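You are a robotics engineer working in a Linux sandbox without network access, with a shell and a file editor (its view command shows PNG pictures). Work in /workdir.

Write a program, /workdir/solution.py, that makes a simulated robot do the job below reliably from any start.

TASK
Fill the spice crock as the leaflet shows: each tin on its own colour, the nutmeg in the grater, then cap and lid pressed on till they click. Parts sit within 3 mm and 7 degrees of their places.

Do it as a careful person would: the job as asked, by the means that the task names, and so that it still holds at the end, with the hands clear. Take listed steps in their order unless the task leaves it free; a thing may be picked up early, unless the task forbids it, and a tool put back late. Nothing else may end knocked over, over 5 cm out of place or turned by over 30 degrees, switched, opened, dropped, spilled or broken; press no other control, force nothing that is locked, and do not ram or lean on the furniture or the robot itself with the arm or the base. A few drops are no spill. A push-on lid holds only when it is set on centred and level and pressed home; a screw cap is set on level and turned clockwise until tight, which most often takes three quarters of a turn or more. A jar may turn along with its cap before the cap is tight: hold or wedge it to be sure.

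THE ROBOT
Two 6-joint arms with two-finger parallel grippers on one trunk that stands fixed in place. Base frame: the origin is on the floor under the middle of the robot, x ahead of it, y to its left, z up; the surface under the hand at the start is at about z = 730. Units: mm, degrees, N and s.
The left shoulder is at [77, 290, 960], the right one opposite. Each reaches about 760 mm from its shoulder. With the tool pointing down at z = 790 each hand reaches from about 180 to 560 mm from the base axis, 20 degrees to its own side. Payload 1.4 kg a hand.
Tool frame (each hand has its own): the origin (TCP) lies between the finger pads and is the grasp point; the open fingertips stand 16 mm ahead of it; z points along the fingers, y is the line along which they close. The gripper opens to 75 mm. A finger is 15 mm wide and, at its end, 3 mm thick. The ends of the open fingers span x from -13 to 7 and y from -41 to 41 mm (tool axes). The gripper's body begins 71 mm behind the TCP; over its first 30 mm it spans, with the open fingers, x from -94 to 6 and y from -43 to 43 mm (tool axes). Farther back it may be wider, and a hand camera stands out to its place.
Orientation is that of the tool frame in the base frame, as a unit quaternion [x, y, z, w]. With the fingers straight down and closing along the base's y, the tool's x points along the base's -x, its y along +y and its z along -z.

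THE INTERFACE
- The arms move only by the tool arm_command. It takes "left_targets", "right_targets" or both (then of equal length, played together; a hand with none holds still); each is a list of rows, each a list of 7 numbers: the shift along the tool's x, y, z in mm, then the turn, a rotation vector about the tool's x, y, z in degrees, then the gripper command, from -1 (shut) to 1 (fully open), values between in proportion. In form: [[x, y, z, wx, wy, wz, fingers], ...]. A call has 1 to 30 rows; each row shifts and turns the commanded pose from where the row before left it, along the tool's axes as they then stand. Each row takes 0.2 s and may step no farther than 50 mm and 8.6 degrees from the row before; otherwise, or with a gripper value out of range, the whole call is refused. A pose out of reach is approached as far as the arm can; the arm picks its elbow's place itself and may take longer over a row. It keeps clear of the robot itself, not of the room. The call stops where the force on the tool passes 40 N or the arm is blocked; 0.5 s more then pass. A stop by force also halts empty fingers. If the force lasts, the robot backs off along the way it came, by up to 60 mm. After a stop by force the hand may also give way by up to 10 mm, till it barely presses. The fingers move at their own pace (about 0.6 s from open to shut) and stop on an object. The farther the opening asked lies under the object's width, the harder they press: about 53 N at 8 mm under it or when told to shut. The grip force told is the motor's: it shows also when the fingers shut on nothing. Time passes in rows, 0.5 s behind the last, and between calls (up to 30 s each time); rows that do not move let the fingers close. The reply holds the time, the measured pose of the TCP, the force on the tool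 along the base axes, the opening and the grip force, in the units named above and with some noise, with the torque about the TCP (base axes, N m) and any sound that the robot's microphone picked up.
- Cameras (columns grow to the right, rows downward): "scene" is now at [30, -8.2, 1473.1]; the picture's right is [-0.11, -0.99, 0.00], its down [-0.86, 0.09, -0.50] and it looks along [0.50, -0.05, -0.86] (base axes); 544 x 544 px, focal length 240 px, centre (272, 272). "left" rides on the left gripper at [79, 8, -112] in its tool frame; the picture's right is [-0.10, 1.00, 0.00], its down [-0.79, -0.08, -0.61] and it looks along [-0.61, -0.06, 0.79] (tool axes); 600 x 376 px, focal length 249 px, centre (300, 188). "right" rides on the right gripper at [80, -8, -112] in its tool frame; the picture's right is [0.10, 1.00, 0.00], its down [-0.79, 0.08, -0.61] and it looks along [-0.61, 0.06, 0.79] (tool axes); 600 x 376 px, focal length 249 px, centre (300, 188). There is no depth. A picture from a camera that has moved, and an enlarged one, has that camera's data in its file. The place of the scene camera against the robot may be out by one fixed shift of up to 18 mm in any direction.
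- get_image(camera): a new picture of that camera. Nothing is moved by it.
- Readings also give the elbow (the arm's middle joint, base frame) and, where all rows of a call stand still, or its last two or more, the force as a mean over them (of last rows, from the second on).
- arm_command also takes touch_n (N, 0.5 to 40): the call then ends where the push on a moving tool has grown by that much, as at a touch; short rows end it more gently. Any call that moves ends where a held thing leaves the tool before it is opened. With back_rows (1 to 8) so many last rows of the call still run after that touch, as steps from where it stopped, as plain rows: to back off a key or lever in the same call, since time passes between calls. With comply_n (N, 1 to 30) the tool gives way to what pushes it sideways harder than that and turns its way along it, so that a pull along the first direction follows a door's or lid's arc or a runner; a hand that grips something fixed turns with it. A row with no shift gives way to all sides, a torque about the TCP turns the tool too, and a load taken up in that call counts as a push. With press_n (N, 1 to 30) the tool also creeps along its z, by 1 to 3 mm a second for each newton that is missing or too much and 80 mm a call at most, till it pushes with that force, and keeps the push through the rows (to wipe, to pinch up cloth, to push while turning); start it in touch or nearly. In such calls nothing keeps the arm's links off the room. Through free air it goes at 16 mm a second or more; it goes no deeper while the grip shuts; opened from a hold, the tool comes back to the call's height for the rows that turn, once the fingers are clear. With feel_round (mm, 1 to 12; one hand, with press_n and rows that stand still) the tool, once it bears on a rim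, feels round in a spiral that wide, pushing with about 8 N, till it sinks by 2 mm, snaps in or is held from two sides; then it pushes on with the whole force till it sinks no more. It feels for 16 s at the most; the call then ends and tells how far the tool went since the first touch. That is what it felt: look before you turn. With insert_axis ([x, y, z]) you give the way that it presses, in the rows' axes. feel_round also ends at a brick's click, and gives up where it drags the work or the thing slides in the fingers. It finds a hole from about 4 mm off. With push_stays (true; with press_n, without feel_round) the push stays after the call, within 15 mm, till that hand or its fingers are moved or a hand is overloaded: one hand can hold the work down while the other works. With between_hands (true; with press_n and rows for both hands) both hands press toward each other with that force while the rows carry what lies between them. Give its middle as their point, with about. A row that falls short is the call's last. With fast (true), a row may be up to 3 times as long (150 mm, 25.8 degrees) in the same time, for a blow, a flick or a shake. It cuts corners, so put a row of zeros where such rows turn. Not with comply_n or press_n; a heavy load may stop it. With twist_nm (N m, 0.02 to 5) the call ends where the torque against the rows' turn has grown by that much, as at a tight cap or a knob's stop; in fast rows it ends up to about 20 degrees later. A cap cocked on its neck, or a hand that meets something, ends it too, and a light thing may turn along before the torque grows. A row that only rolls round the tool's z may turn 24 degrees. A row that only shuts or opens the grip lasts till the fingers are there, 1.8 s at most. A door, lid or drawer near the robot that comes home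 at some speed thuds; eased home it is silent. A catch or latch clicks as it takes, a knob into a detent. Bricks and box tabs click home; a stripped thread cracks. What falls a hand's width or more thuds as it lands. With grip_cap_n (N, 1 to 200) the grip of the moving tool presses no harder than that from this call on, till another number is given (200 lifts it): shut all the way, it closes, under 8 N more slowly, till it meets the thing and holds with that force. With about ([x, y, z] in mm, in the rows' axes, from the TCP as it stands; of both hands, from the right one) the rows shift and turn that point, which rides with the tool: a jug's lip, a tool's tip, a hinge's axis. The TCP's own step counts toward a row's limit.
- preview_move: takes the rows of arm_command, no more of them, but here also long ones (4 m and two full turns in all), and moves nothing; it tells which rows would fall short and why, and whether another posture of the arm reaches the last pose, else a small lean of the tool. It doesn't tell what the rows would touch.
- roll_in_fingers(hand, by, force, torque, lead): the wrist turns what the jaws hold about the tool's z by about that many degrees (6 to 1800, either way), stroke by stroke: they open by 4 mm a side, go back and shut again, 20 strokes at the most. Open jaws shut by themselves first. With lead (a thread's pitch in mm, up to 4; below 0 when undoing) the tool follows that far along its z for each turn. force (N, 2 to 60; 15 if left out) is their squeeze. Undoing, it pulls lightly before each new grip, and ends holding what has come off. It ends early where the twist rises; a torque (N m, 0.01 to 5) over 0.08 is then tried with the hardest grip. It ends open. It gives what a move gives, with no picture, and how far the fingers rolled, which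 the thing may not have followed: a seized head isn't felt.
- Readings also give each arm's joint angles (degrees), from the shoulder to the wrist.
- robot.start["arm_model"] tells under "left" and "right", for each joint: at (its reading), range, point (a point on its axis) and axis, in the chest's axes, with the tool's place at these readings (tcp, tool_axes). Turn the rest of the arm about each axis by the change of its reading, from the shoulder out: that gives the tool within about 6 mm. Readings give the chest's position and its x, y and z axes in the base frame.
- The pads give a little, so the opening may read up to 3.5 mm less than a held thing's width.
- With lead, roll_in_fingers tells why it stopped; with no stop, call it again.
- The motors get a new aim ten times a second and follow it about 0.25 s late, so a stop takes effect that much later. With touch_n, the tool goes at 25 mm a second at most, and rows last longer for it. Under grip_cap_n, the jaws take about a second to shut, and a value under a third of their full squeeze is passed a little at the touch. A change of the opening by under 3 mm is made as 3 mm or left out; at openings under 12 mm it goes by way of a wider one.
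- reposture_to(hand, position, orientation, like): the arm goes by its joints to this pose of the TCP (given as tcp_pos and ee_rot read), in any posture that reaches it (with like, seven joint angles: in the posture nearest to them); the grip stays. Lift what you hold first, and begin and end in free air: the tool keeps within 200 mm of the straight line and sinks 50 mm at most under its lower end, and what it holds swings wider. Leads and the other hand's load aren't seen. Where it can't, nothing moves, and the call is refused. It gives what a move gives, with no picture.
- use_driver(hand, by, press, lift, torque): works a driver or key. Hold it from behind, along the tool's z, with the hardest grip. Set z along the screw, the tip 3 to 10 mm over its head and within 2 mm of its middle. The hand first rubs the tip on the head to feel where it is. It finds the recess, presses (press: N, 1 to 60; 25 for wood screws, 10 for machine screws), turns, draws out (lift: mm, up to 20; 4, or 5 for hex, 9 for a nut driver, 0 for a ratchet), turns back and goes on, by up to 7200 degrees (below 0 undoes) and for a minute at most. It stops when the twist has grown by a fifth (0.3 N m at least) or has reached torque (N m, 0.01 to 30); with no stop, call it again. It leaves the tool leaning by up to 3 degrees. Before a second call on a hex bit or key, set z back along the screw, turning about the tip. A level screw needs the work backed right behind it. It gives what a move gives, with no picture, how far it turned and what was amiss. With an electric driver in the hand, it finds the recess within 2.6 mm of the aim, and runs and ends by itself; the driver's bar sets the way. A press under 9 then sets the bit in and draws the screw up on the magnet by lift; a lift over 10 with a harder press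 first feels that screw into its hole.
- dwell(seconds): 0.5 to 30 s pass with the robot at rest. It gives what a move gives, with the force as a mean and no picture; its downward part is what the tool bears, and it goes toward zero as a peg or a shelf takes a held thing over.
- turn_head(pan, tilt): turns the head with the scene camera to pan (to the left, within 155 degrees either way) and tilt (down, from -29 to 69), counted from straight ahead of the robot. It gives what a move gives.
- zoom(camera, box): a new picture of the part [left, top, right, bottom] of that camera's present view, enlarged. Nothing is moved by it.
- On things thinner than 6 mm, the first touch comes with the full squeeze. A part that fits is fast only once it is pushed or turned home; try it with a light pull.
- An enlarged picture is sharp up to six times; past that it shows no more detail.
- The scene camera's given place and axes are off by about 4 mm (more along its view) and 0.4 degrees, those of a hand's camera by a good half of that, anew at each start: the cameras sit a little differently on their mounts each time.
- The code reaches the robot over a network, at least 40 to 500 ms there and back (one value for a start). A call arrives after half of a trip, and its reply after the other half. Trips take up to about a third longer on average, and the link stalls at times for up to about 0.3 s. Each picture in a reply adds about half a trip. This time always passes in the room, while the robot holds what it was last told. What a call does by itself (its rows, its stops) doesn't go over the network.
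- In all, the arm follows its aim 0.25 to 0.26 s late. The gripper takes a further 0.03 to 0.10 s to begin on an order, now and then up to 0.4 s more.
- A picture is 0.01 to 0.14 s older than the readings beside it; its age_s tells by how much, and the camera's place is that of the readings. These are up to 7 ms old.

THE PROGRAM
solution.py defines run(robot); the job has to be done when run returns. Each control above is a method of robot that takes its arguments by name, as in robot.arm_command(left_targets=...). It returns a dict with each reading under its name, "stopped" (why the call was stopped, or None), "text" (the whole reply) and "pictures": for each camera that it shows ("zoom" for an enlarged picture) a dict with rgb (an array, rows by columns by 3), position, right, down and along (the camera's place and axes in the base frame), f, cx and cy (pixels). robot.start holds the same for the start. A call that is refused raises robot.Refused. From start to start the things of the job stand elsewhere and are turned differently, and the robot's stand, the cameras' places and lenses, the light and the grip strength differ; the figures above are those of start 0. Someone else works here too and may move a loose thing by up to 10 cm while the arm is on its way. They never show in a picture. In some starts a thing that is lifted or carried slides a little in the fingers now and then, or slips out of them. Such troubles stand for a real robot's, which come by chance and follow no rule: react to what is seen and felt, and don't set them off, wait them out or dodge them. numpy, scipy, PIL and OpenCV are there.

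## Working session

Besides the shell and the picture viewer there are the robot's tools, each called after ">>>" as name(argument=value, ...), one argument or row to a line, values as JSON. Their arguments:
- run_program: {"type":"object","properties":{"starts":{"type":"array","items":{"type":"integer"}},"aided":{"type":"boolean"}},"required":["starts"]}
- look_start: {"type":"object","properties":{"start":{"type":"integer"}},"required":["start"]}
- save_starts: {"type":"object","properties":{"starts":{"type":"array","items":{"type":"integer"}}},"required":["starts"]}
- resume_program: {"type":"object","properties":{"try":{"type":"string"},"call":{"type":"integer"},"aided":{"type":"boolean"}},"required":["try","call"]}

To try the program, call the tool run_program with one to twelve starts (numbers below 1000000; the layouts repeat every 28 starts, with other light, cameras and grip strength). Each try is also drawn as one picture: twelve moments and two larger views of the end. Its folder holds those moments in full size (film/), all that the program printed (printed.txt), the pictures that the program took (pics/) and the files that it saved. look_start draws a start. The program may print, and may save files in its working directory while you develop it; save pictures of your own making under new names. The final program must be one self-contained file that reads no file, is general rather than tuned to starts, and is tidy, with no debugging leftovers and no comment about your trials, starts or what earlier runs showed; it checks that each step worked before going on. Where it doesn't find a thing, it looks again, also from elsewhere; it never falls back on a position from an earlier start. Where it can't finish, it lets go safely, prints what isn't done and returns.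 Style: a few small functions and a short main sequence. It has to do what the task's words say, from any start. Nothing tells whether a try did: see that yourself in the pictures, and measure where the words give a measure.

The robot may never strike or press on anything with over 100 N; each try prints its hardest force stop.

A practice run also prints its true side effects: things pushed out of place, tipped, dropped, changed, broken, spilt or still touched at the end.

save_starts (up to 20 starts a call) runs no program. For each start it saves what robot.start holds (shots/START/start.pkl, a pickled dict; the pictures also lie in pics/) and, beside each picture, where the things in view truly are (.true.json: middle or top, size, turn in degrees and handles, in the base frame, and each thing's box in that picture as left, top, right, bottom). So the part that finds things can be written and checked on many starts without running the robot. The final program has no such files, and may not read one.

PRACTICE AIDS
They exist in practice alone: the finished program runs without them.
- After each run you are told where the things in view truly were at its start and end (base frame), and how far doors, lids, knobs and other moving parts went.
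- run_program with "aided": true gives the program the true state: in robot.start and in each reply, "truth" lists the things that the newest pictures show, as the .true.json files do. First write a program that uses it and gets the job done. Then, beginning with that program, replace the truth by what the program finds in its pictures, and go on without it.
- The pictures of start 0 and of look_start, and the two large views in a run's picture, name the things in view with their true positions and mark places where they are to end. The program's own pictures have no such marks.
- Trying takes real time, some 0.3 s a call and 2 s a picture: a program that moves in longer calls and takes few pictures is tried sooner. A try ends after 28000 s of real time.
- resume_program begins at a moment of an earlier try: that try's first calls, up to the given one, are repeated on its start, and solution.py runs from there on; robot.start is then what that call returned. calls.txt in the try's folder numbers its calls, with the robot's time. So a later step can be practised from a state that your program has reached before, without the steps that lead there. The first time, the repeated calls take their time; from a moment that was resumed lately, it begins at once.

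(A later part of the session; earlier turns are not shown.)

```bash
cd /workdir; cat dev/p1_geometry.py dev/p2_vision.py
```

```text
"""Fill the spice crock: grater, nutmeg, cap, eight tins, lid.

Parts are found by fitting edge models to the pictures. The head camera gives rough places; the
hand's own camera guides each grasp and each insertion. A part that cannot go to its seat in one
grasp is set down and taken again. Poses are 4 x 4 matrices; units are mm and degrees.
"""
from contextlib import suppress
from dataclasses import dataclass, field

import cv2
import numpy as np
from numpy.linalg import inv, norm
from scipy.optimize import linear_sum_assignment
from scipy.spatial.transform import Rotation


class Trouble(Exception):
    """A step did not work out."""


# ---------------------------------------------------------------- geometry

def unit(v):
    return v / np.maximum(norm(v, axis=-1, keepdims=True), 1e-9)


def pose(shift=(0, 0, 0), turn=(0, 0, 0)):
    T = np.eye(4)
    T[:3, :3], T[:3, 3] = Rotation.from_rotvec(turn, degrees=True).as_matrix(), shift
    return T


def spin(angle):
    return pose(turn=(0, 0, angle))


def up(height):
    return pose((0, 0, height))


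def apply(T, points):
    return np.asarray(points, float) @ T[:3, :3].T + T[:3, 3]


def turn_of(T):
    return Rotation.from_matrix(T[:3, :3]).as_rotvec(degrees=True)


def nudge(T, change):
    """T shifted by change[:3] and turned by change[3:] about its own origin, in outer axes."""
    return pose(T[:3, 3] + change[:3], change[3:]) @ pose(-T[:3, 3]) @ T


def change_between(A, B):
    return np.r_[B[:3, 3] - A[:3, 3], turn_of(B @ inv(A))]


def swing(a, b):
    """The smallest turn that takes direction a to direction b."""
    axis = np.cross(a, b)
    return unit(axis) * np.degrees(np.arctan2(norm(axis), np.dot(a, b)))


def tilt_of(T):
    return norm(swing(T[:3, 2], (0, 0, 1)))


def lathe(profile, sides=32):
    """The rings of a solid of revolution, from (radius, height) pairs."""
    a = np.linspace(0, 2 * np.pi, sides, endpoint=False)
    return np.array([np.c_[r * np.cos(a), r * np.sin(a), np.full(sides, z)] for r, z in profile])


def prism(corners, bottom, top):
    middle = np.tile(np.mean(corners, 0), (len(corners), 1))
    levels = (middle, bottom), (corners, bottom), (corners, top), (middle, top)
    return np.array([np.c_[xy, np.full(len(xy), z)] for xy, z in levels])


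def wedge(nose, nose_half, radius, half):
    a = np.linspace(-1, 1, 7) * np.arcsin(half / radius)
    return np.r_[[(nose, -nose_half)], radius * np.c_[np.cos(a), np.sin(a)], [(nose, nose_half)]]


class Shape:
    """A surface spanned over stacks of rings, with points strung along its edges."""

    def __init__(self, *stacks, spacing=2.0):
        self.stacks, triangles, edges = stacks, [], []
        for rings in stacks:
            a, d = rings[:-1], rings[1:]
            b, c = np.roll(a, -1, 1), np.roll(d, -1, 1)
            n = unit(np.cross(c - a, d - b))
            triangles += [np.stack(t, -2).reshape(-1, 3, 3) for t in ((a, b, c), (a, c, d))]
            both_ways = (a, d, n, np.roll(n, 1, 1)), (a[1:], b[1:], n[1:], n[:-1])
            edges += [np.stack(e, -2).reshape(-1, 4, 3) for e in both_ways]
        self.triangles, self.corners = np.concatenate(triangles), np.concatenate([s.reshape(-1, 3) for s in stacks])
        start, end, n1, n2 = np.concatenate(edges).transpose(1, 0, 2)
        length = norm(end - start, axis=1) / spacing
        count = np.ceil(length - 0.05).astype(int)
        i = np.repeat(np.arange(len(count)), count)
        share = (np.arange(len(i)) - (np.cumsum(count) - count)[i] + 0.5) / count[i]
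        self.points, self.along = start[i] + (end - start)[i] * share[:, None], unit(end - start)[i]
        self.normals, self.weight = np.stack([n1[i], n2[i]]), length[i] / count[i]
        self.sharp = (n1 * n2).sum(1)[i] < 0.9

    def edges_facing(self, eye):
        one, other = ((eye - self.points) * self.normals).sum(2) > 0
        return np.flatnonzero((one != other) | (one & self.sharp))


# ---------------------------------------------------------------- the things

FLOOR, KNOB_RADIUS = 6.1, 55.5
BOARD_HALF, BOARD_THICK = np.array([105, 470]), 12
BOARD = Shape(prism(BOARD_HALF * [(1, -1), (1, 1), (-1, 1), (-1, -1)], -BOARD_THICK, 0), spacing=8)
DIVIDER = np.array([[(x, y, z) for y, z in ((1.4, 20), (0, 25.4), (-1.4, 20))] for x in (20.5, 85.2)])
CROCK = Shape(
    lathe([(0, 0), (93.9, 0), (93.9, 12), (94, 12), (94, 17.6), (93.9, 17.6), (93.9, 25.6),
           (89.8, 32.2), (85.2, 32.1), (85.2, FLOOR)], 64),
    lathe([(20.7, FLOOR), (20.7, 25.4), (16.3, 25.1), (16.3, FLOOR)]),
    *[apply(spin(a + 22.5), DIVIDER) for a in range(0, 360, 45)],
    *[apply(spin(a), prism(wedge(30, 7.1, 82.1, 26.8), FLOOR, FLOOR + 0.1)[1:]) for a in range(0, 360, 45)],
    spacing=3)
CROCK_SCREENS = np.concatenate([
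    apply(spin(a + 22.5), [[(20, 0, FLOOR), (85, 0, FLOOR), (85, 0, 24)], [(20, 0, FLOOR), (85, 0, 24), (20, 0, 24)]])[:, ::way]
    for a in range(0, 360, 45) for way in (1, -1)])
CROCK.triangles = np.r_[CROCK.triangles, CROCK_SCREENS]


@dataclass(frozen=True, eq=False)
class Kind:
    """A sort of part. Its origin is under its axis; the fingers close across that axis."""
    shape: Shape
    width: float      # across the place where it is gripped
    tips: tuple       # heights of the fingertips on it, the best first
    seat: float       # height of its underside in the filled crock
    clear: float      # height of its underside while it is lined up
    mouth: float      # height of its underside just before it goes in
    press: float = 0  # force that clicks it home
    leans: tuple = (-21, -14, -7, 0, 7, 14, 20, 26, 32, 38, 44, 48)  # of the fingers against the axis


TIN = Kind(Shape(prism(wedge(21.25, 6.5, 84, 30.15) - (KNOB_RADIUS, 0), 0, 28.25),
                 lathe([(7, 28.25), (7.1, 40.3), (5, 43.4), (0, 43.4)], 20)),
           width=14, tips=(30.5,), seat=FLOOR + 1, clear=58, mouth=38, leans=(-48, -42, -32, *Kind.leans, 54, 70, 85))
GRATER = Kind(Shape(lathe([(0, 0), (14, 0), (15.5, 1.5), (15.5, 39.6), (14.6, 41.3), (12.4, 41.3), (12.4, 15)]),
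                    spacing=1.5),
              width=31, tips=(25,), seat=FLOOR + 0.5, clear=42, mouth=30, leans=(-130, -115, -90, -65, *TIN.leans, 115, 130))
NUTMEG = Kind(Shape(lathe([(10 * np.sin(a), 10 - 10 * np.cos(a)) for a in np.linspace(0, np.pi, 17)]), spacing=1),
              width=20, tips=(1.5,), seat=10, clear=60, mouth=47)
CAP = Kind(Shape(lathe([(0, 0), (19, 0), (19, 12.2), (17.7, 14.1), (0, 14.1)]), spacing=1.5),
           width=38, tips=(1.5, 4.5), seat=38, clear=58, mouth=51, press=28)
LID = Kind(Shape(lathe([(0, 0), (95, 0), (95, 36), (0, 36)], 64),
                 lathe([(10.7, 36), (10.7, 56.6), (15.6, 56.6), (15.6, 63), (13, 65.5), (0, 67)]), spacing=3),
           width=31, tips=(48,), seat=26, clear=64, mouth=42, press=30)
TINS = "turmeric", "bay", "ginger", "paprika", "cloves", "juniper", "mace", "sumac"
KINDS = {"grater": GRATER, "nutmeg": NUTMEG, "cap": CAP, **dict.fromkeys(TINS, TIN), "lid": LID}


@dataclass
class Scene:
    """What is known of the work: poses of the board, the crock and the loose parts."""
    board: np.ndarray = None
    crock: np.ndarray = None
    bays: dict = field(default_factory=dict)
    loose: dict = field(default_factory=dict)
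    seated: list = field(default_factory=list)

    @property
    def floor(self):
        return self.board[2, 3]

    def seat(self, name):
        """The part's final pose in the crock's frame."""
        place = up(KINDS[name].seat)
        return spin(self.bays[name]) @ pose((KNOB_RADIUS, 0, 0)) @ place if name in TINS else place

    def filled_crock(self):
        parts = [apply(self.seat(name), stack) for name in self.seated if name != "nutmeg"
                 for stack in KINDS[name].shape.stacks]
        shape = Shape(*CROCK.stacks, *parts, spacing=3)
        shape.triangles = np.r_[shape.triangles, CROCK_SCREENS]
        return shape

    def solids(self, but=None):
        """(shape, pose) of everything that stands on the board or the table."""
        things = [(KINDS[name].shape, T) for name, T in self.loose.items() if name != but]
        return things + [(CROCK, self.crock)] + [
            (KINDS[name].shape, self.crock @ self.seat(name)) for name in self.seated if name != but]


# ---------------------------------------------------------------- fitting shapes to pictures

def camera_pose(picture):
    axes = np.c_[picture["right"], picture["down"], picture["along"]]
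    return pose(picture["position"], Rotation.from_matrix(axes).as_rotvec(degrees=True))


def enlarge(robot, camera, lens, eye, points, margin):
    """A picture of the points and a margin about them, from a camera whose pose is eye."""
    local = apply(inv(eye), points)
    spots = np.concatenate([(local[:, :2] + m) / np.maximum(local[:, 2:], 40) for m in (-margin, margin)])
    size = np.array(lens["rgb"].shape[1::-1])
    spots = np.clip(spots * lens["f"] + (lens["cx"], lens["cy"]), 0, size)
    half = size * max(1 / 12, (np.ptp(spots, axis=0) / size / 2).max())
    middle = np.clip((spots.min(0) + spots.max(0)) / 2, half, size - half)
    return robot.zoom(camera=camera, box=[round(v) for v in (*(middle - half), *(middle + half))])["pictures"]["zoom"]


class View:
    """A picture with its camera's pose, and the things that may hide others in it."""

    def __init__(self, picture, camera, screens=()):
        self.rgb, self.f, self.camera, self.screens = picture["rgb"], picture["f"], camera, list(screens)
        self.centre, self.size = np.array([picture["cx"], picture["cy"]]) - 0.5, np.array(self.rgb.shape[1::-1])
        self.colours = np.log(self.rgb.astype(np.float32) + 10)
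        light = cv2.GaussianBlur(np.log(self.rgb.astype(np.float32) + 30), (0, 0), 0.8)
        self.slopes, self.maps = (cv2.Sobel(light, -1, 1, 0) / 8, cv2.Sobel(light, -1, 0, 1) / 8), None

    @property
    def eye(self):
        return self.camera[:3, 3]

    def project(self, points):
        """Pixels and depths of points."""
        local = (points - self.eye) @ self.camera[:3, :3]
        depth = np.maximum(local[..., 2], 1.0)
        return local[..., :2] / depth[..., None] * self.f + self.centre, depth

    def ray(self, pixel):
        return unit(self.camera[:3, :3] @ np.r_[(pixel - self.centre) / self.f, 1])

    def at_height(self, pixel, z):
        ray = self.ray(pixel)
        return self.eye + ray * (z - self.eye[2]) / ray[2]

    def outline(self, points):
        """The pixels within the hull of the points."""
        hull = cv2.convexHull(np.clip(self.project(points)[0], -1e4, 1e4).round().astype(np.int32))
        return cv2.fillConvexPoly(np.zeros(self.size[::-1], np.uint8), hull, 1) > 0

    def sees(self, points, solids):
        """Which points are in the picture and not behind one of the solids."""
        pixels = self.project(points)[0]
        inside = ((pixels > 2) & (pixels < self.size - 3)).all(1)
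        triangles = np.concatenate([apply(T, shape.triangles) for shape, T in solids + self.screens])
        spots = self.project(triangles)[0]
        near = ((spots.max(1) >= pixels.min(0)) & (spots.min(1) <= pixels.max(0))).all(1)
        a, b, c = triangles[near].transpose(1, 0, 2)
        normal, out = np.cross(b - a, c - a), self.eye - a
        height = (normal * out).sum(1)
        planes = np.stack([-normal, np.cross(c - a, out), np.cross(out, b - a)])[:, height > 1e-6]
        rays = points[inside] - self.eye
        whole, u, v = planes.astype(np.float32) @ unit(rays).astype(np.float32).T
        before = height[height > 1e-6, None] < whole * (norm(rays, axis=1) - 0.7)
        inside[inside] = ~((u >= 0) & (v >= 0) & (u + v <= whole) & before).any(0)
        return inside

    def edges(self, shape, T):
        """Visible edge points: pixels, normals, weights, and how a change of pose moves them."""
        i = shape.edges_facing(apply(inv(T), self.eye))
        i = i[self.sees(apply(T, shape.points[i]), [(shape, T)])]
        points = apply(T, shape.points[i])
        pixels, depth = self.project(points)
        along = unit(self.project(points + 0.1 * shape.along[i] @ T[:3, :3].T)[0] - pixels)
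        normals = along[:, ::-1] * (-1, 1)
        pull = np.c_[normals * self.f, ((self.centre - pixels) * normals).sum(1)] @ self.camera[:3, :3].T
        pull /= depth[:, None]
        return pixels, normals, shape.weight[i], np.c_[pull, np.radians(np.cross(points - T[:3, 3], pull))]

    def steps(self, pixels, normals, span):
        """Offsets and strengths of the picture's edges along each normal."""
        offsets = np.arange(-span - 1.0, span + 2)
        grid = (pixels[:, None] + offsets[:, None] * normals[:, None]).astype(np.float32)
        gx, gy = (cv2.remap(slope, grid, None, cv2.INTER_LINEAR) for slope in self.slopes)
        across, strength = edge_strength(gx, gy, normals[:, :1, None], normals[:, 1:, None])
        before, here, after = across[:, :-2], across[:, 1:-1], across[:, 2:]
        fine = np.clip((after - before) / np.maximum(2 * (2 * here - before - after), 1e-9), -0.5, 0.5)
        return offsets[1:-1] + fine, strength[:, 1:-1] * ((here > before) & (here >= after))


def edge_strength(gx, gy, nx, ny):
    across = norm(gx * nx + gy * ny, axis=-1)
    clean = np.maximum(across - 1.5 * norm(gx * ny - gy * nx, axis=-1), 0)
    return across, clean / (clean + 0.03)


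def fit(view, shape, start, doubt, spans=(8, 4, 3), T=None):
    """The pose that lays the shape's edges on the picture's, and the share of them that match.

    doubt: how far the pose may be from start: across and up (mm), in tilt and in turn (degrees).
    T: where to begin, if not at start.
    """
    T, prior = start if T is None else T, np.diag(1 / np.repeat(doubt, (2, 1, 2, 1)) ** 2)
    for span in spans:
        pixels, normals, weight, pull = view.edges(shape, T)
        if len(pixels) < 10:
            return T, 0.0
        offsets, strength = view.steps(pixels, normals, span + 2)
        change, strayed = np.zeros(6), change_between(start, T)
        for blur in np.geomspace(span / 2, max(span / 5, 0.8), 5):
            match = strength * np.exp(-0.5 * ((offsets - (pull @ change)[:, None]) / blur) ** 2)
            trust = weight / (match.sum(1) + 0.15) / (2 * blur) ** 2
            change = np.linalg.solve(pull.T * (trust * match.sum(1)) @ pull + prior,
                                     pull.T @ (trust * (match * offsets).sum(1)) - prior @ strayed)
        T = nudge(T, change)
    return T, np.average(match.max(1), weights=weight)


def slide(view, shape, T, reach):
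    """The best few places for the shape within reach (mm) across the picture, with their scores."""
    pad, step = 160, 2
    if view.maps is None:
        angles = np.arange(8, dtype=np.float32) * np.float32(np.pi / 8)
        maps = [cv2.GaussianBlur(edge_strength(*view.slopes, np.cos(a), np.sin(a))[1], (0, 0), 1.5) for a in angles]
        view.maps = np.pad(maps, ((0, 0), (pad, pad), (pad, pad)))
    pixels, normals, weight, _ = view.edges(shape, T)
    if len(pixels) < 10:
        return [(T, 0.0)]
    origin, depth = view.project(T[:3, 3])
    r = int(min(reach * view.f / depth, pad - 1))
    ways = np.round(np.arctan2(normals[:, 1], normals[:, 0]) * 8 / np.pi).astype(int) % 8
    votes = sum(w * view.maps[way, y - r:y + r + 1:step, x - r:x + r + 1:step]
                for way, (x, y), w in zip(ways, np.round(pixels).astype(int) + pad, weight.astype(np.float32)))
    rows, columns = np.nonzero(votes == cv2.dilate(votes, np.ones((5, 5))))
    found = []
    for i in np.argsort(-votes[rows, columns])[:3]:
        place = view.eye + view.ray(origin + (columns[i] * step - r, rows[i] * step - r)) * norm(T[:3, 3] - view.eye)
        found.append((pose(place - T[:3, 3]) @ T, votes[rows[i], columns[i]] / weight.sum()))
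    return found


def search(view, shape, guesses, reach, doubt):
    """The best fit from several rough poses."""
    slid = sorted((found for T in guesses for found in slide(view, shape, T, reach)), key=lambda found: -found[1])
    return best(fit(view, shape, T, doubt, spans) for T, _ in slid[:3] for spans in ((8, 4, 3), (20, 9, 4, 3)))


def locate(view, shape, start, reach, doubt):
    """The best fit near a pose: search, then jolt the fit for as long as that improves it."""
    found = search(view, shape, around(start, view, (0, -reach / 2, reach / 2)), reach, doubt)
    size = np.ptp(shape.corners[:, 0])
    depth, angle = norm(start[:3, 3] - view.eye) * min(4 / size, 0.06), min(800 / size, 12)
    for _ in range(4):
        T, score = found
        jolts = around(T, view, (-depth, depth)) + around(T, view, (0,), (-angle, angle)) + tipped(T, angle)
        usual = pose(T[:3, 3], turn_of(start))
        found = best([found] + [fit(view, shape, usual, doubt, (10, 4, 3), P) for P in jolts])
        if found[1] < score + 0.02:
            break
    return found


def tipped(T, angle):
    return [nudge(T, np.r_[0, 0, 0, x, y, 0] * angle) for x, y in ((1, 0), (-1, 0), (0, 1), (0, -1))]


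def around(T, view, depths=(0,), angles=(0,)):
    """T moved away from the camera and turned about its own axis."""
    away = unit(T[:3, 3] - view.eye)
    return [pose(away * depth) @ T @ spin(angle) for depth in depths for angle in angles]


def best(findings):
    return max(findings, key=lambda found: found[1])
```

```bash
cd /workdir; cat dev/p3_arm.py dev/p4_plan.py
```

```text
# ---------------------------------------------------------------- the arms

UPPER_ARM, FOREARM, WRIST, FOREARM_BEND = 264.0, 252.2, 74.0, 13.8
TOOL_TO_WRIST = np.array([-44, 0, -166.3])
DOWN = pose(turn=(0, 180, 0))
FINGER = (15, -7, 3), (-23, -30.5, 9), (-47, -72, 20), (-60, -94, 27)  # z, back edge, thickness
FINGER_FRONT = 6
SLACK = np.array([0.7, 1.6, 1.6, 2.6, 2.0, 2.4])  # joint travel that takes up friction and play


def joints(side, T):
    """Joint angles for tool poses (azimuth, shoulder, elbow, wrist, lean, roll), and the stretch."""
    x, y, z = (T[..., :3, i] for i in range(3))
    wrist = T[..., :3, 3] + T[..., :3, :3] @ TOOL_TO_WRIST - (60, 300 * side, 960)
    out = unit(wrist * (1, 1, 0))
    across = np.cross((0, 0, 1), out)
    pitch = np.arctan2((z * out).sum(-1), -z[..., 2])
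    r, h = (wrist * out).sum(-1) - 20 - WRIST * np.sin(pitch), wrist[..., 2] + WRIST * np.cos(pitch)
    stretch = np.hypot(r, h)
    d = np.clip(stretch, 50, 512)
    shoulder = np.arctan2(h, r) + np.arccos((d ** 2 + UPPER_ARM ** 2 - FOREARM ** 2) / (2 * d * UPPER_ARM))
    elbow = np.arccos((d ** 2 - UPPER_ARM ** 2 - FOREARM ** 2) / (2 * UPPER_ARM * FOREARM))
    angles = (np.arctan2(out[..., 1], out[..., 0]), shoulder, elbow, pitch - shoulder + elbow,
              np.arcsin((z * across).sum(-1)), np.arctan2((x * across).sum(-1), (y * across).sum(-1)))
    return np.degrees(np.stack(angles, -1)), stretch


def tool_pose(side, angles):
    azimuth, shoulder, elbow, wrist, lean, roll = angles
    pitch = wrist + shoulder - elbow
    T = pose((60, 300 * side, 960)) @ spin(azimuth) @ pose((20, 0, 0), (0, -shoulder, 0))
    T = T @ pose((UPPER_ARM, 0, 0), (0, elbow, 0)) @ pose((FOREARM, 0, 0), (0, shoulder - elbow - pitch, 0))
    return T @ pose((0, 0, -WRIST), (lean, 0, 0)) @ DOWN @ spin(roll) @ pose(-TOOL_TO_WRIST)


def fingers(opening, margin=0.0, profile=FINGER):
    """Both fingers' shape in the tool frame."""
    inner, front = opening / 2 - margin, FINGER_FRONT + margin
    stacks = []
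    for way in (1, -1):
        rings = [[(x, way * y, z + margin) for x, y in ((front, inner), (front, inner + thick + 2 * margin),
                  (back - margin, inner + thick + 2 * margin), (back - margin, inner))][::way]
                 for z, back, thick in profile[::-1]]
        stacks.append(np.array(rings + [[np.mean(rings[-1], 0)] * 4]))
    return Shape(*stacks)


class Arm:
    """One arm. Its readings are mapped to the head camera's frame by offset and twist."""

    def __init__(self, robot, name, side):
        self.robot, self.name, self.side, self.reply = robot, name, side, robot.start
        self.offset, self.twist, self.opening, self.parked = np.eye(4), np.eye(4), 75.0, False
        self.lens = robot.start["pictures"][name]
        self.held, self.heard = None, []
        self.mount = self.given_mount = inv(self.reading) @ camera_pose(self.lens)

    @property
    def reading(self):
        turn = Rotation.from_quat(self.reply[self.name + "_ee_rot"]).as_rotvec(degrees=True)
        return pose(self.reply[self.name + "_tcp_pos"], turn)

    @property
    def tool(self):
        return self.offset @ self.reading @ self.twist

    @property
    def part(self):
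        return self.tool @ self.held

    @property
    def width(self):
        return self.reply[self.name + "_width"]

    def as_read(self, T):
        return inv(self.offset) @ T @ inv(self.twist)

    def follow(self, path, rest=0, **options):
        """Pass through closely spaced poses (as read), then stand still for some rows."""
        steps = [inv(a) @ b for a, b in zip([self.reading] + path, path)] + [np.eye(4)] * rest
        rows = [[float(v) for v in (*step[:3, 3], *turn_of(step), self.opening / 37.5 - 1)] for step in steps]
        for first in range(0, len(rows), 30):
            self.reply = self.robot.arm_command(**{self.name + "_targets": rows[first:first + 30]}, **options)
            self.heard.append(str(self.reply.get("heard")))
            if self.reply["stopped"]:
                return False
        return True

    def line(self, start, end, step):
        change = change_between(start, end)
        count = int(max(norm(change[:3]) / step, norm(change[3:]) / 6)) + 1
        return [nudge(start, change * k / count) for k in range(1, count + 1)]

    def arc(self, start, end):
        a, b = joints(self.side, np.array([start, end]))[0]
        path = [start] + [tool_pose(self.side, q) for q in np.linspace(a, b, int(abs(b - a).max() / 5) + 2)[1:]]
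        return [T for one, two in zip(path, path[1:]) for T in self.line(one, two, 48)]

    def shift(self, T, step=20, rest=0, **options):
        """Go straight to T."""
        return self.follow(self.line(self.reading, self.as_read(T), step), rest, **options)

    def reach(self, T):
        """Go straight to T, and make up for what friction leaves undone."""
        self.shift(up(6) @ T, step=8)
        for _ in range(3):
            if not self.shift(T, step=4, rest=1) or norm((self.tool - T)[:3, 3]) < 1.8:
                break

    def press(self, force, rows, **options):
        """Push straight down with this force."""
        down = [float(-v) for v in self.tool[2, :3]]
        return self.follow([], rest=rows, press_n=force, insert_axis=down, **options)

    def travel(self, T, height):
        """Go to T by way of the given height."""
        start, end, self.parked = self.reading, self.as_read(T), False
        high = [up(max(height - self.offset[2, 3] - P[2, 3], 0)) @ P for P in (start, end)]
        high = [tool_pose(self.side, joints(self.side, P)[0]) for P in high]
        path = self.line(start, high[0], 25) + self.arc(*high) + self.line(high[1], end, 25)
        if not self.follow(path, rest=1):
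            raise Trouble(f"the {self.name} arm was stopped on its way: {self.reply['stopped']}")

    def approach(self, T):
        """Come down to T with all joints moving as they will on the way further down."""
        end = self.as_read(T)
        here, below = joints(self.side, np.array([end, up(-25) @ end]))[0]
        start = tool_pose(self.side, here - SLACK * np.where(below - here > -0.15, 1, -1))
        start = up(max(end[2, 3] + 6 - start[2, 3], 0)) @ start
        if not self.follow(self.line(self.reading, start, 20) + self.line(start, end, 6), rest=1):
            raise Trouble(f"the {self.name} hand met something: {self.reply['stopped']}")

    def set_fingers(self, opening, **options):
        self.opening = opening
        self.follow([], rest=3, **options)

    def look(self, shape, T, margin, screens=()):
        """An enlarged view, from this hand, of where the shape should be."""
        picture = enlarge(self.robot, self.name, self.lens, self.tool @ self.mount, apply(T, shape.corners), margin)
        read = camera_pose(picture) @ inv(self.given_mount)
        self.reply = {**self.reply, self.name + "_tcp_pos": read[:3, 3],
                      self.name + "_ee_rot": Rotation.from_matrix(read[:3, :3]).as_quat()}
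        return View(picture, self.tool @ self.mount, [(fingers(self.width, 1.5), self.tool), *screens])


# ---------------------------------------------------------------- choosing grasps

HEADINGS = np.arange(0, 360, 11.25)
PAD, FINGER_ENDS = np.array([-1.5, 0, 10]), [(6.5, 0, 16), (-6.5, 0, 16)]
PLAY = 10  # between each open finger and the part
REGRASP = 4.0  # the effort that it takes to set a part down and pick it up again
HAND = np.array([(x, y, z) for x in range(-94, 7, 20) for y in (-43, -15, 15, 43) for z in (-71, -101)]
                + [(x, y, z) for x, z in ((105, -102), (68, -128), (120, -122), (60, -150)) for y in (-32, -10, 10, 32)])


class Relief:
    """A map of the heights of everything but one part."""

    def __init__(self, scene, but, margin=3):
        self.top = np.full((450, 900), scene.floor - BOARD_THICK, np.float32)
        faces = np.concatenate([apply(T, shape.triangles) for shape, T in [(BOARD, scene.board), *scene.solids(but)]])
        heights, outlines = faces[..., 2].max(1), np.stack(self.cells(faces)[::-1], -1)
        for i in np.argsort(heights):
            cv2.fillConvexPoly(self.top, outlines[i], heights[i])
        self.top = cv2.dilate(self.top, np.ones((margin, margin)))

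    @staticmethod
    def cells(points):
        return tuple(np.clip((points[..., i] + low) / 2, 0, high).astype(np.int32)
                     for i, low, high in ((0, 0, 449), (1, 900, 899)))

    def under(self, points):
        return self.top[self.cells(points)]


def grasps(kind):
    """Tool poses in the part's frame, by heading and lean."""
    leaning = [pose(turn=(0, -lean, 0)) @ DOWN @ pose(-PAD) for lean in kind.leans]
    leaning = [up(tips - apply(T, FINGER_ENDS)[:, 2].min()) @ T for tips in kind.tips for T in leaning]
    return np.array([spin(heading) for heading in HEADINGS])[:, None] @ np.array(leaning)


def effort(arms, relief, kind, places, play):
    """How hard it is to hold a part at these places, by place, arm, heading and lean."""
    tools = np.array(places)[:, None, None] @ grasps(kind)
    hand = np.r_[HAND, fingers(kind.width + 2 * play).points[::9], fingers(kind.width + play).corners]
    costs = []
    for arm in arms:
        (_, _, elbow, wrist, lean, roll), stretch = (np.moveaxis(a, -1, 0) if a.ndim > 3 else a
                                                     for a in joints(arm.side, arm.as_read(tools)))
        stretch = np.maximum(stretch, joints(arm.side, up(50) @ arm.as_read(tools))[1])
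        cost = (np.maximum(stretch - 455, 0) / 32) ** 2 + (roll / 100) ** 6 + (lean / 55) ** 4
        cost += 80 * (1 + tools[..., 2, 2]) ** 3 + 30 * tools[..., 2, 1] ** 2
        cost += np.repeat(np.subtract(kind.tips, kind.tips[0]), len(kind.leans)) / 6
        able = (stretch < 505) & (elbow < 135) & (wrist > -4) & (wrist < 150) & (abs(roll) < 110) & (abs(lean) < 72)
        points = np.einsum("nij,pj->npi", tools[able, :3, :3], hand, optimize=True) + tools[able, None, :3, 3]
        gaps = points[..., 2] - relief.under(points)
        wanted = np.clip(2 + 0.15 * (16 - hand[:, 2]), 0, 18)
        cost[able] += np.where(gaps.min(1) < 0, np.inf, 3 * (np.maximum(1 - gaps / wanted, 0) ** 2).max(1))
        costs.append(np.where(able, cost, np.inf))
    return np.stack(costs, 1)


def rests(scene, relief, name):
    """Free places to set the part down: upright, or lying as it does now."""
    kind, T = KINDS[name], scene.loose[name]
    turns = [spin(a) for a in HEADINGS[::2]]
    attitudes = turns if kind is TIN else turns[:1]
    if tilt_of(T) > 60:
        lying = pose(turn=turn_of(T))
        lying = pose(-apply(lying, kind.shape.corners).mean(0) * (1, 1, 0)) @ lying
        attitudes = attitudes + [turn @ up(-apply(lying, kind.shape.corners)[:, 2].min()) @ lying for turn in turns]
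    room = norm(kind.shape.corners[:, :2], axis=1).max() + 10
    disc = lathe([(r, 0) for r in np.linspace(0, room, 6)]).reshape(-1, 3)
    spots = apply(scene.board, [(x, y, 0 if abs(x) < BOARD_HALF[0] else -BOARD_THICK)
                                for x in (-165, -50, 40) for y in range(-420, 421, 60)])
    return [pose(spot) @ attitude for spot in spots for attitude in attitudes
            if abs(relief.under(spot + disc) - spot[2]).max() < 2]


def plan(arms, scene, name):
    """The arm and the grasp for the part's next move, and where to set it down (None: in its seat)."""
    kind, relief = KINDS[name], Relief(scene, but=name)

    def spun(costs):
        """A round part may be taken at one heading and put down at another."""
        return costs if kind is TIN else costs.min(2, keepdims=True)

    places = [scene.crock @ (up(kind.mouth) if kind is NUTMEG else scene.seat(name))]
    pick, costs = effort(arms, relief, kind, [scene.loose[name]], PLAY)[0], 1.5 * effort(arms, relief, kind, places, PLAY / 2)
    onward = np.zeros(1)
    if (pick + spun(costs)[0]).min() > REGRASP + 1:
        places += rests(scene, relief, name)
        costs = np.r_[costs, effort(arms, relief, kind, places[1:], PLAY)]
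        onward = np.r_[0, np.full(len(places) - 1, np.inf)]
        for _ in range(3):
            holding = (spun(costs) + onward[:, None, None, None]).min(0)
            onward[1:] = REGRASP + (costs[1:] + holding).min((1, 2, 3))
    total = pick + spun(costs) + onward[:, None, None, None]
    if not np.isfinite(total.min()):
        raise Trouble(f"no grasp takes the {name} to its seat")
    place, arm, heading, lean = np.unravel_index(total.argmin(), total.shape)
    turn = 0 if kind is TIN else HEADINGS[costs[place, arm, :, lean].argmin()] - HEADINGS[heading]
    return arms[arm], grasps(kind)[heading, lean], places[place] @ spin(turn), place == 0
```

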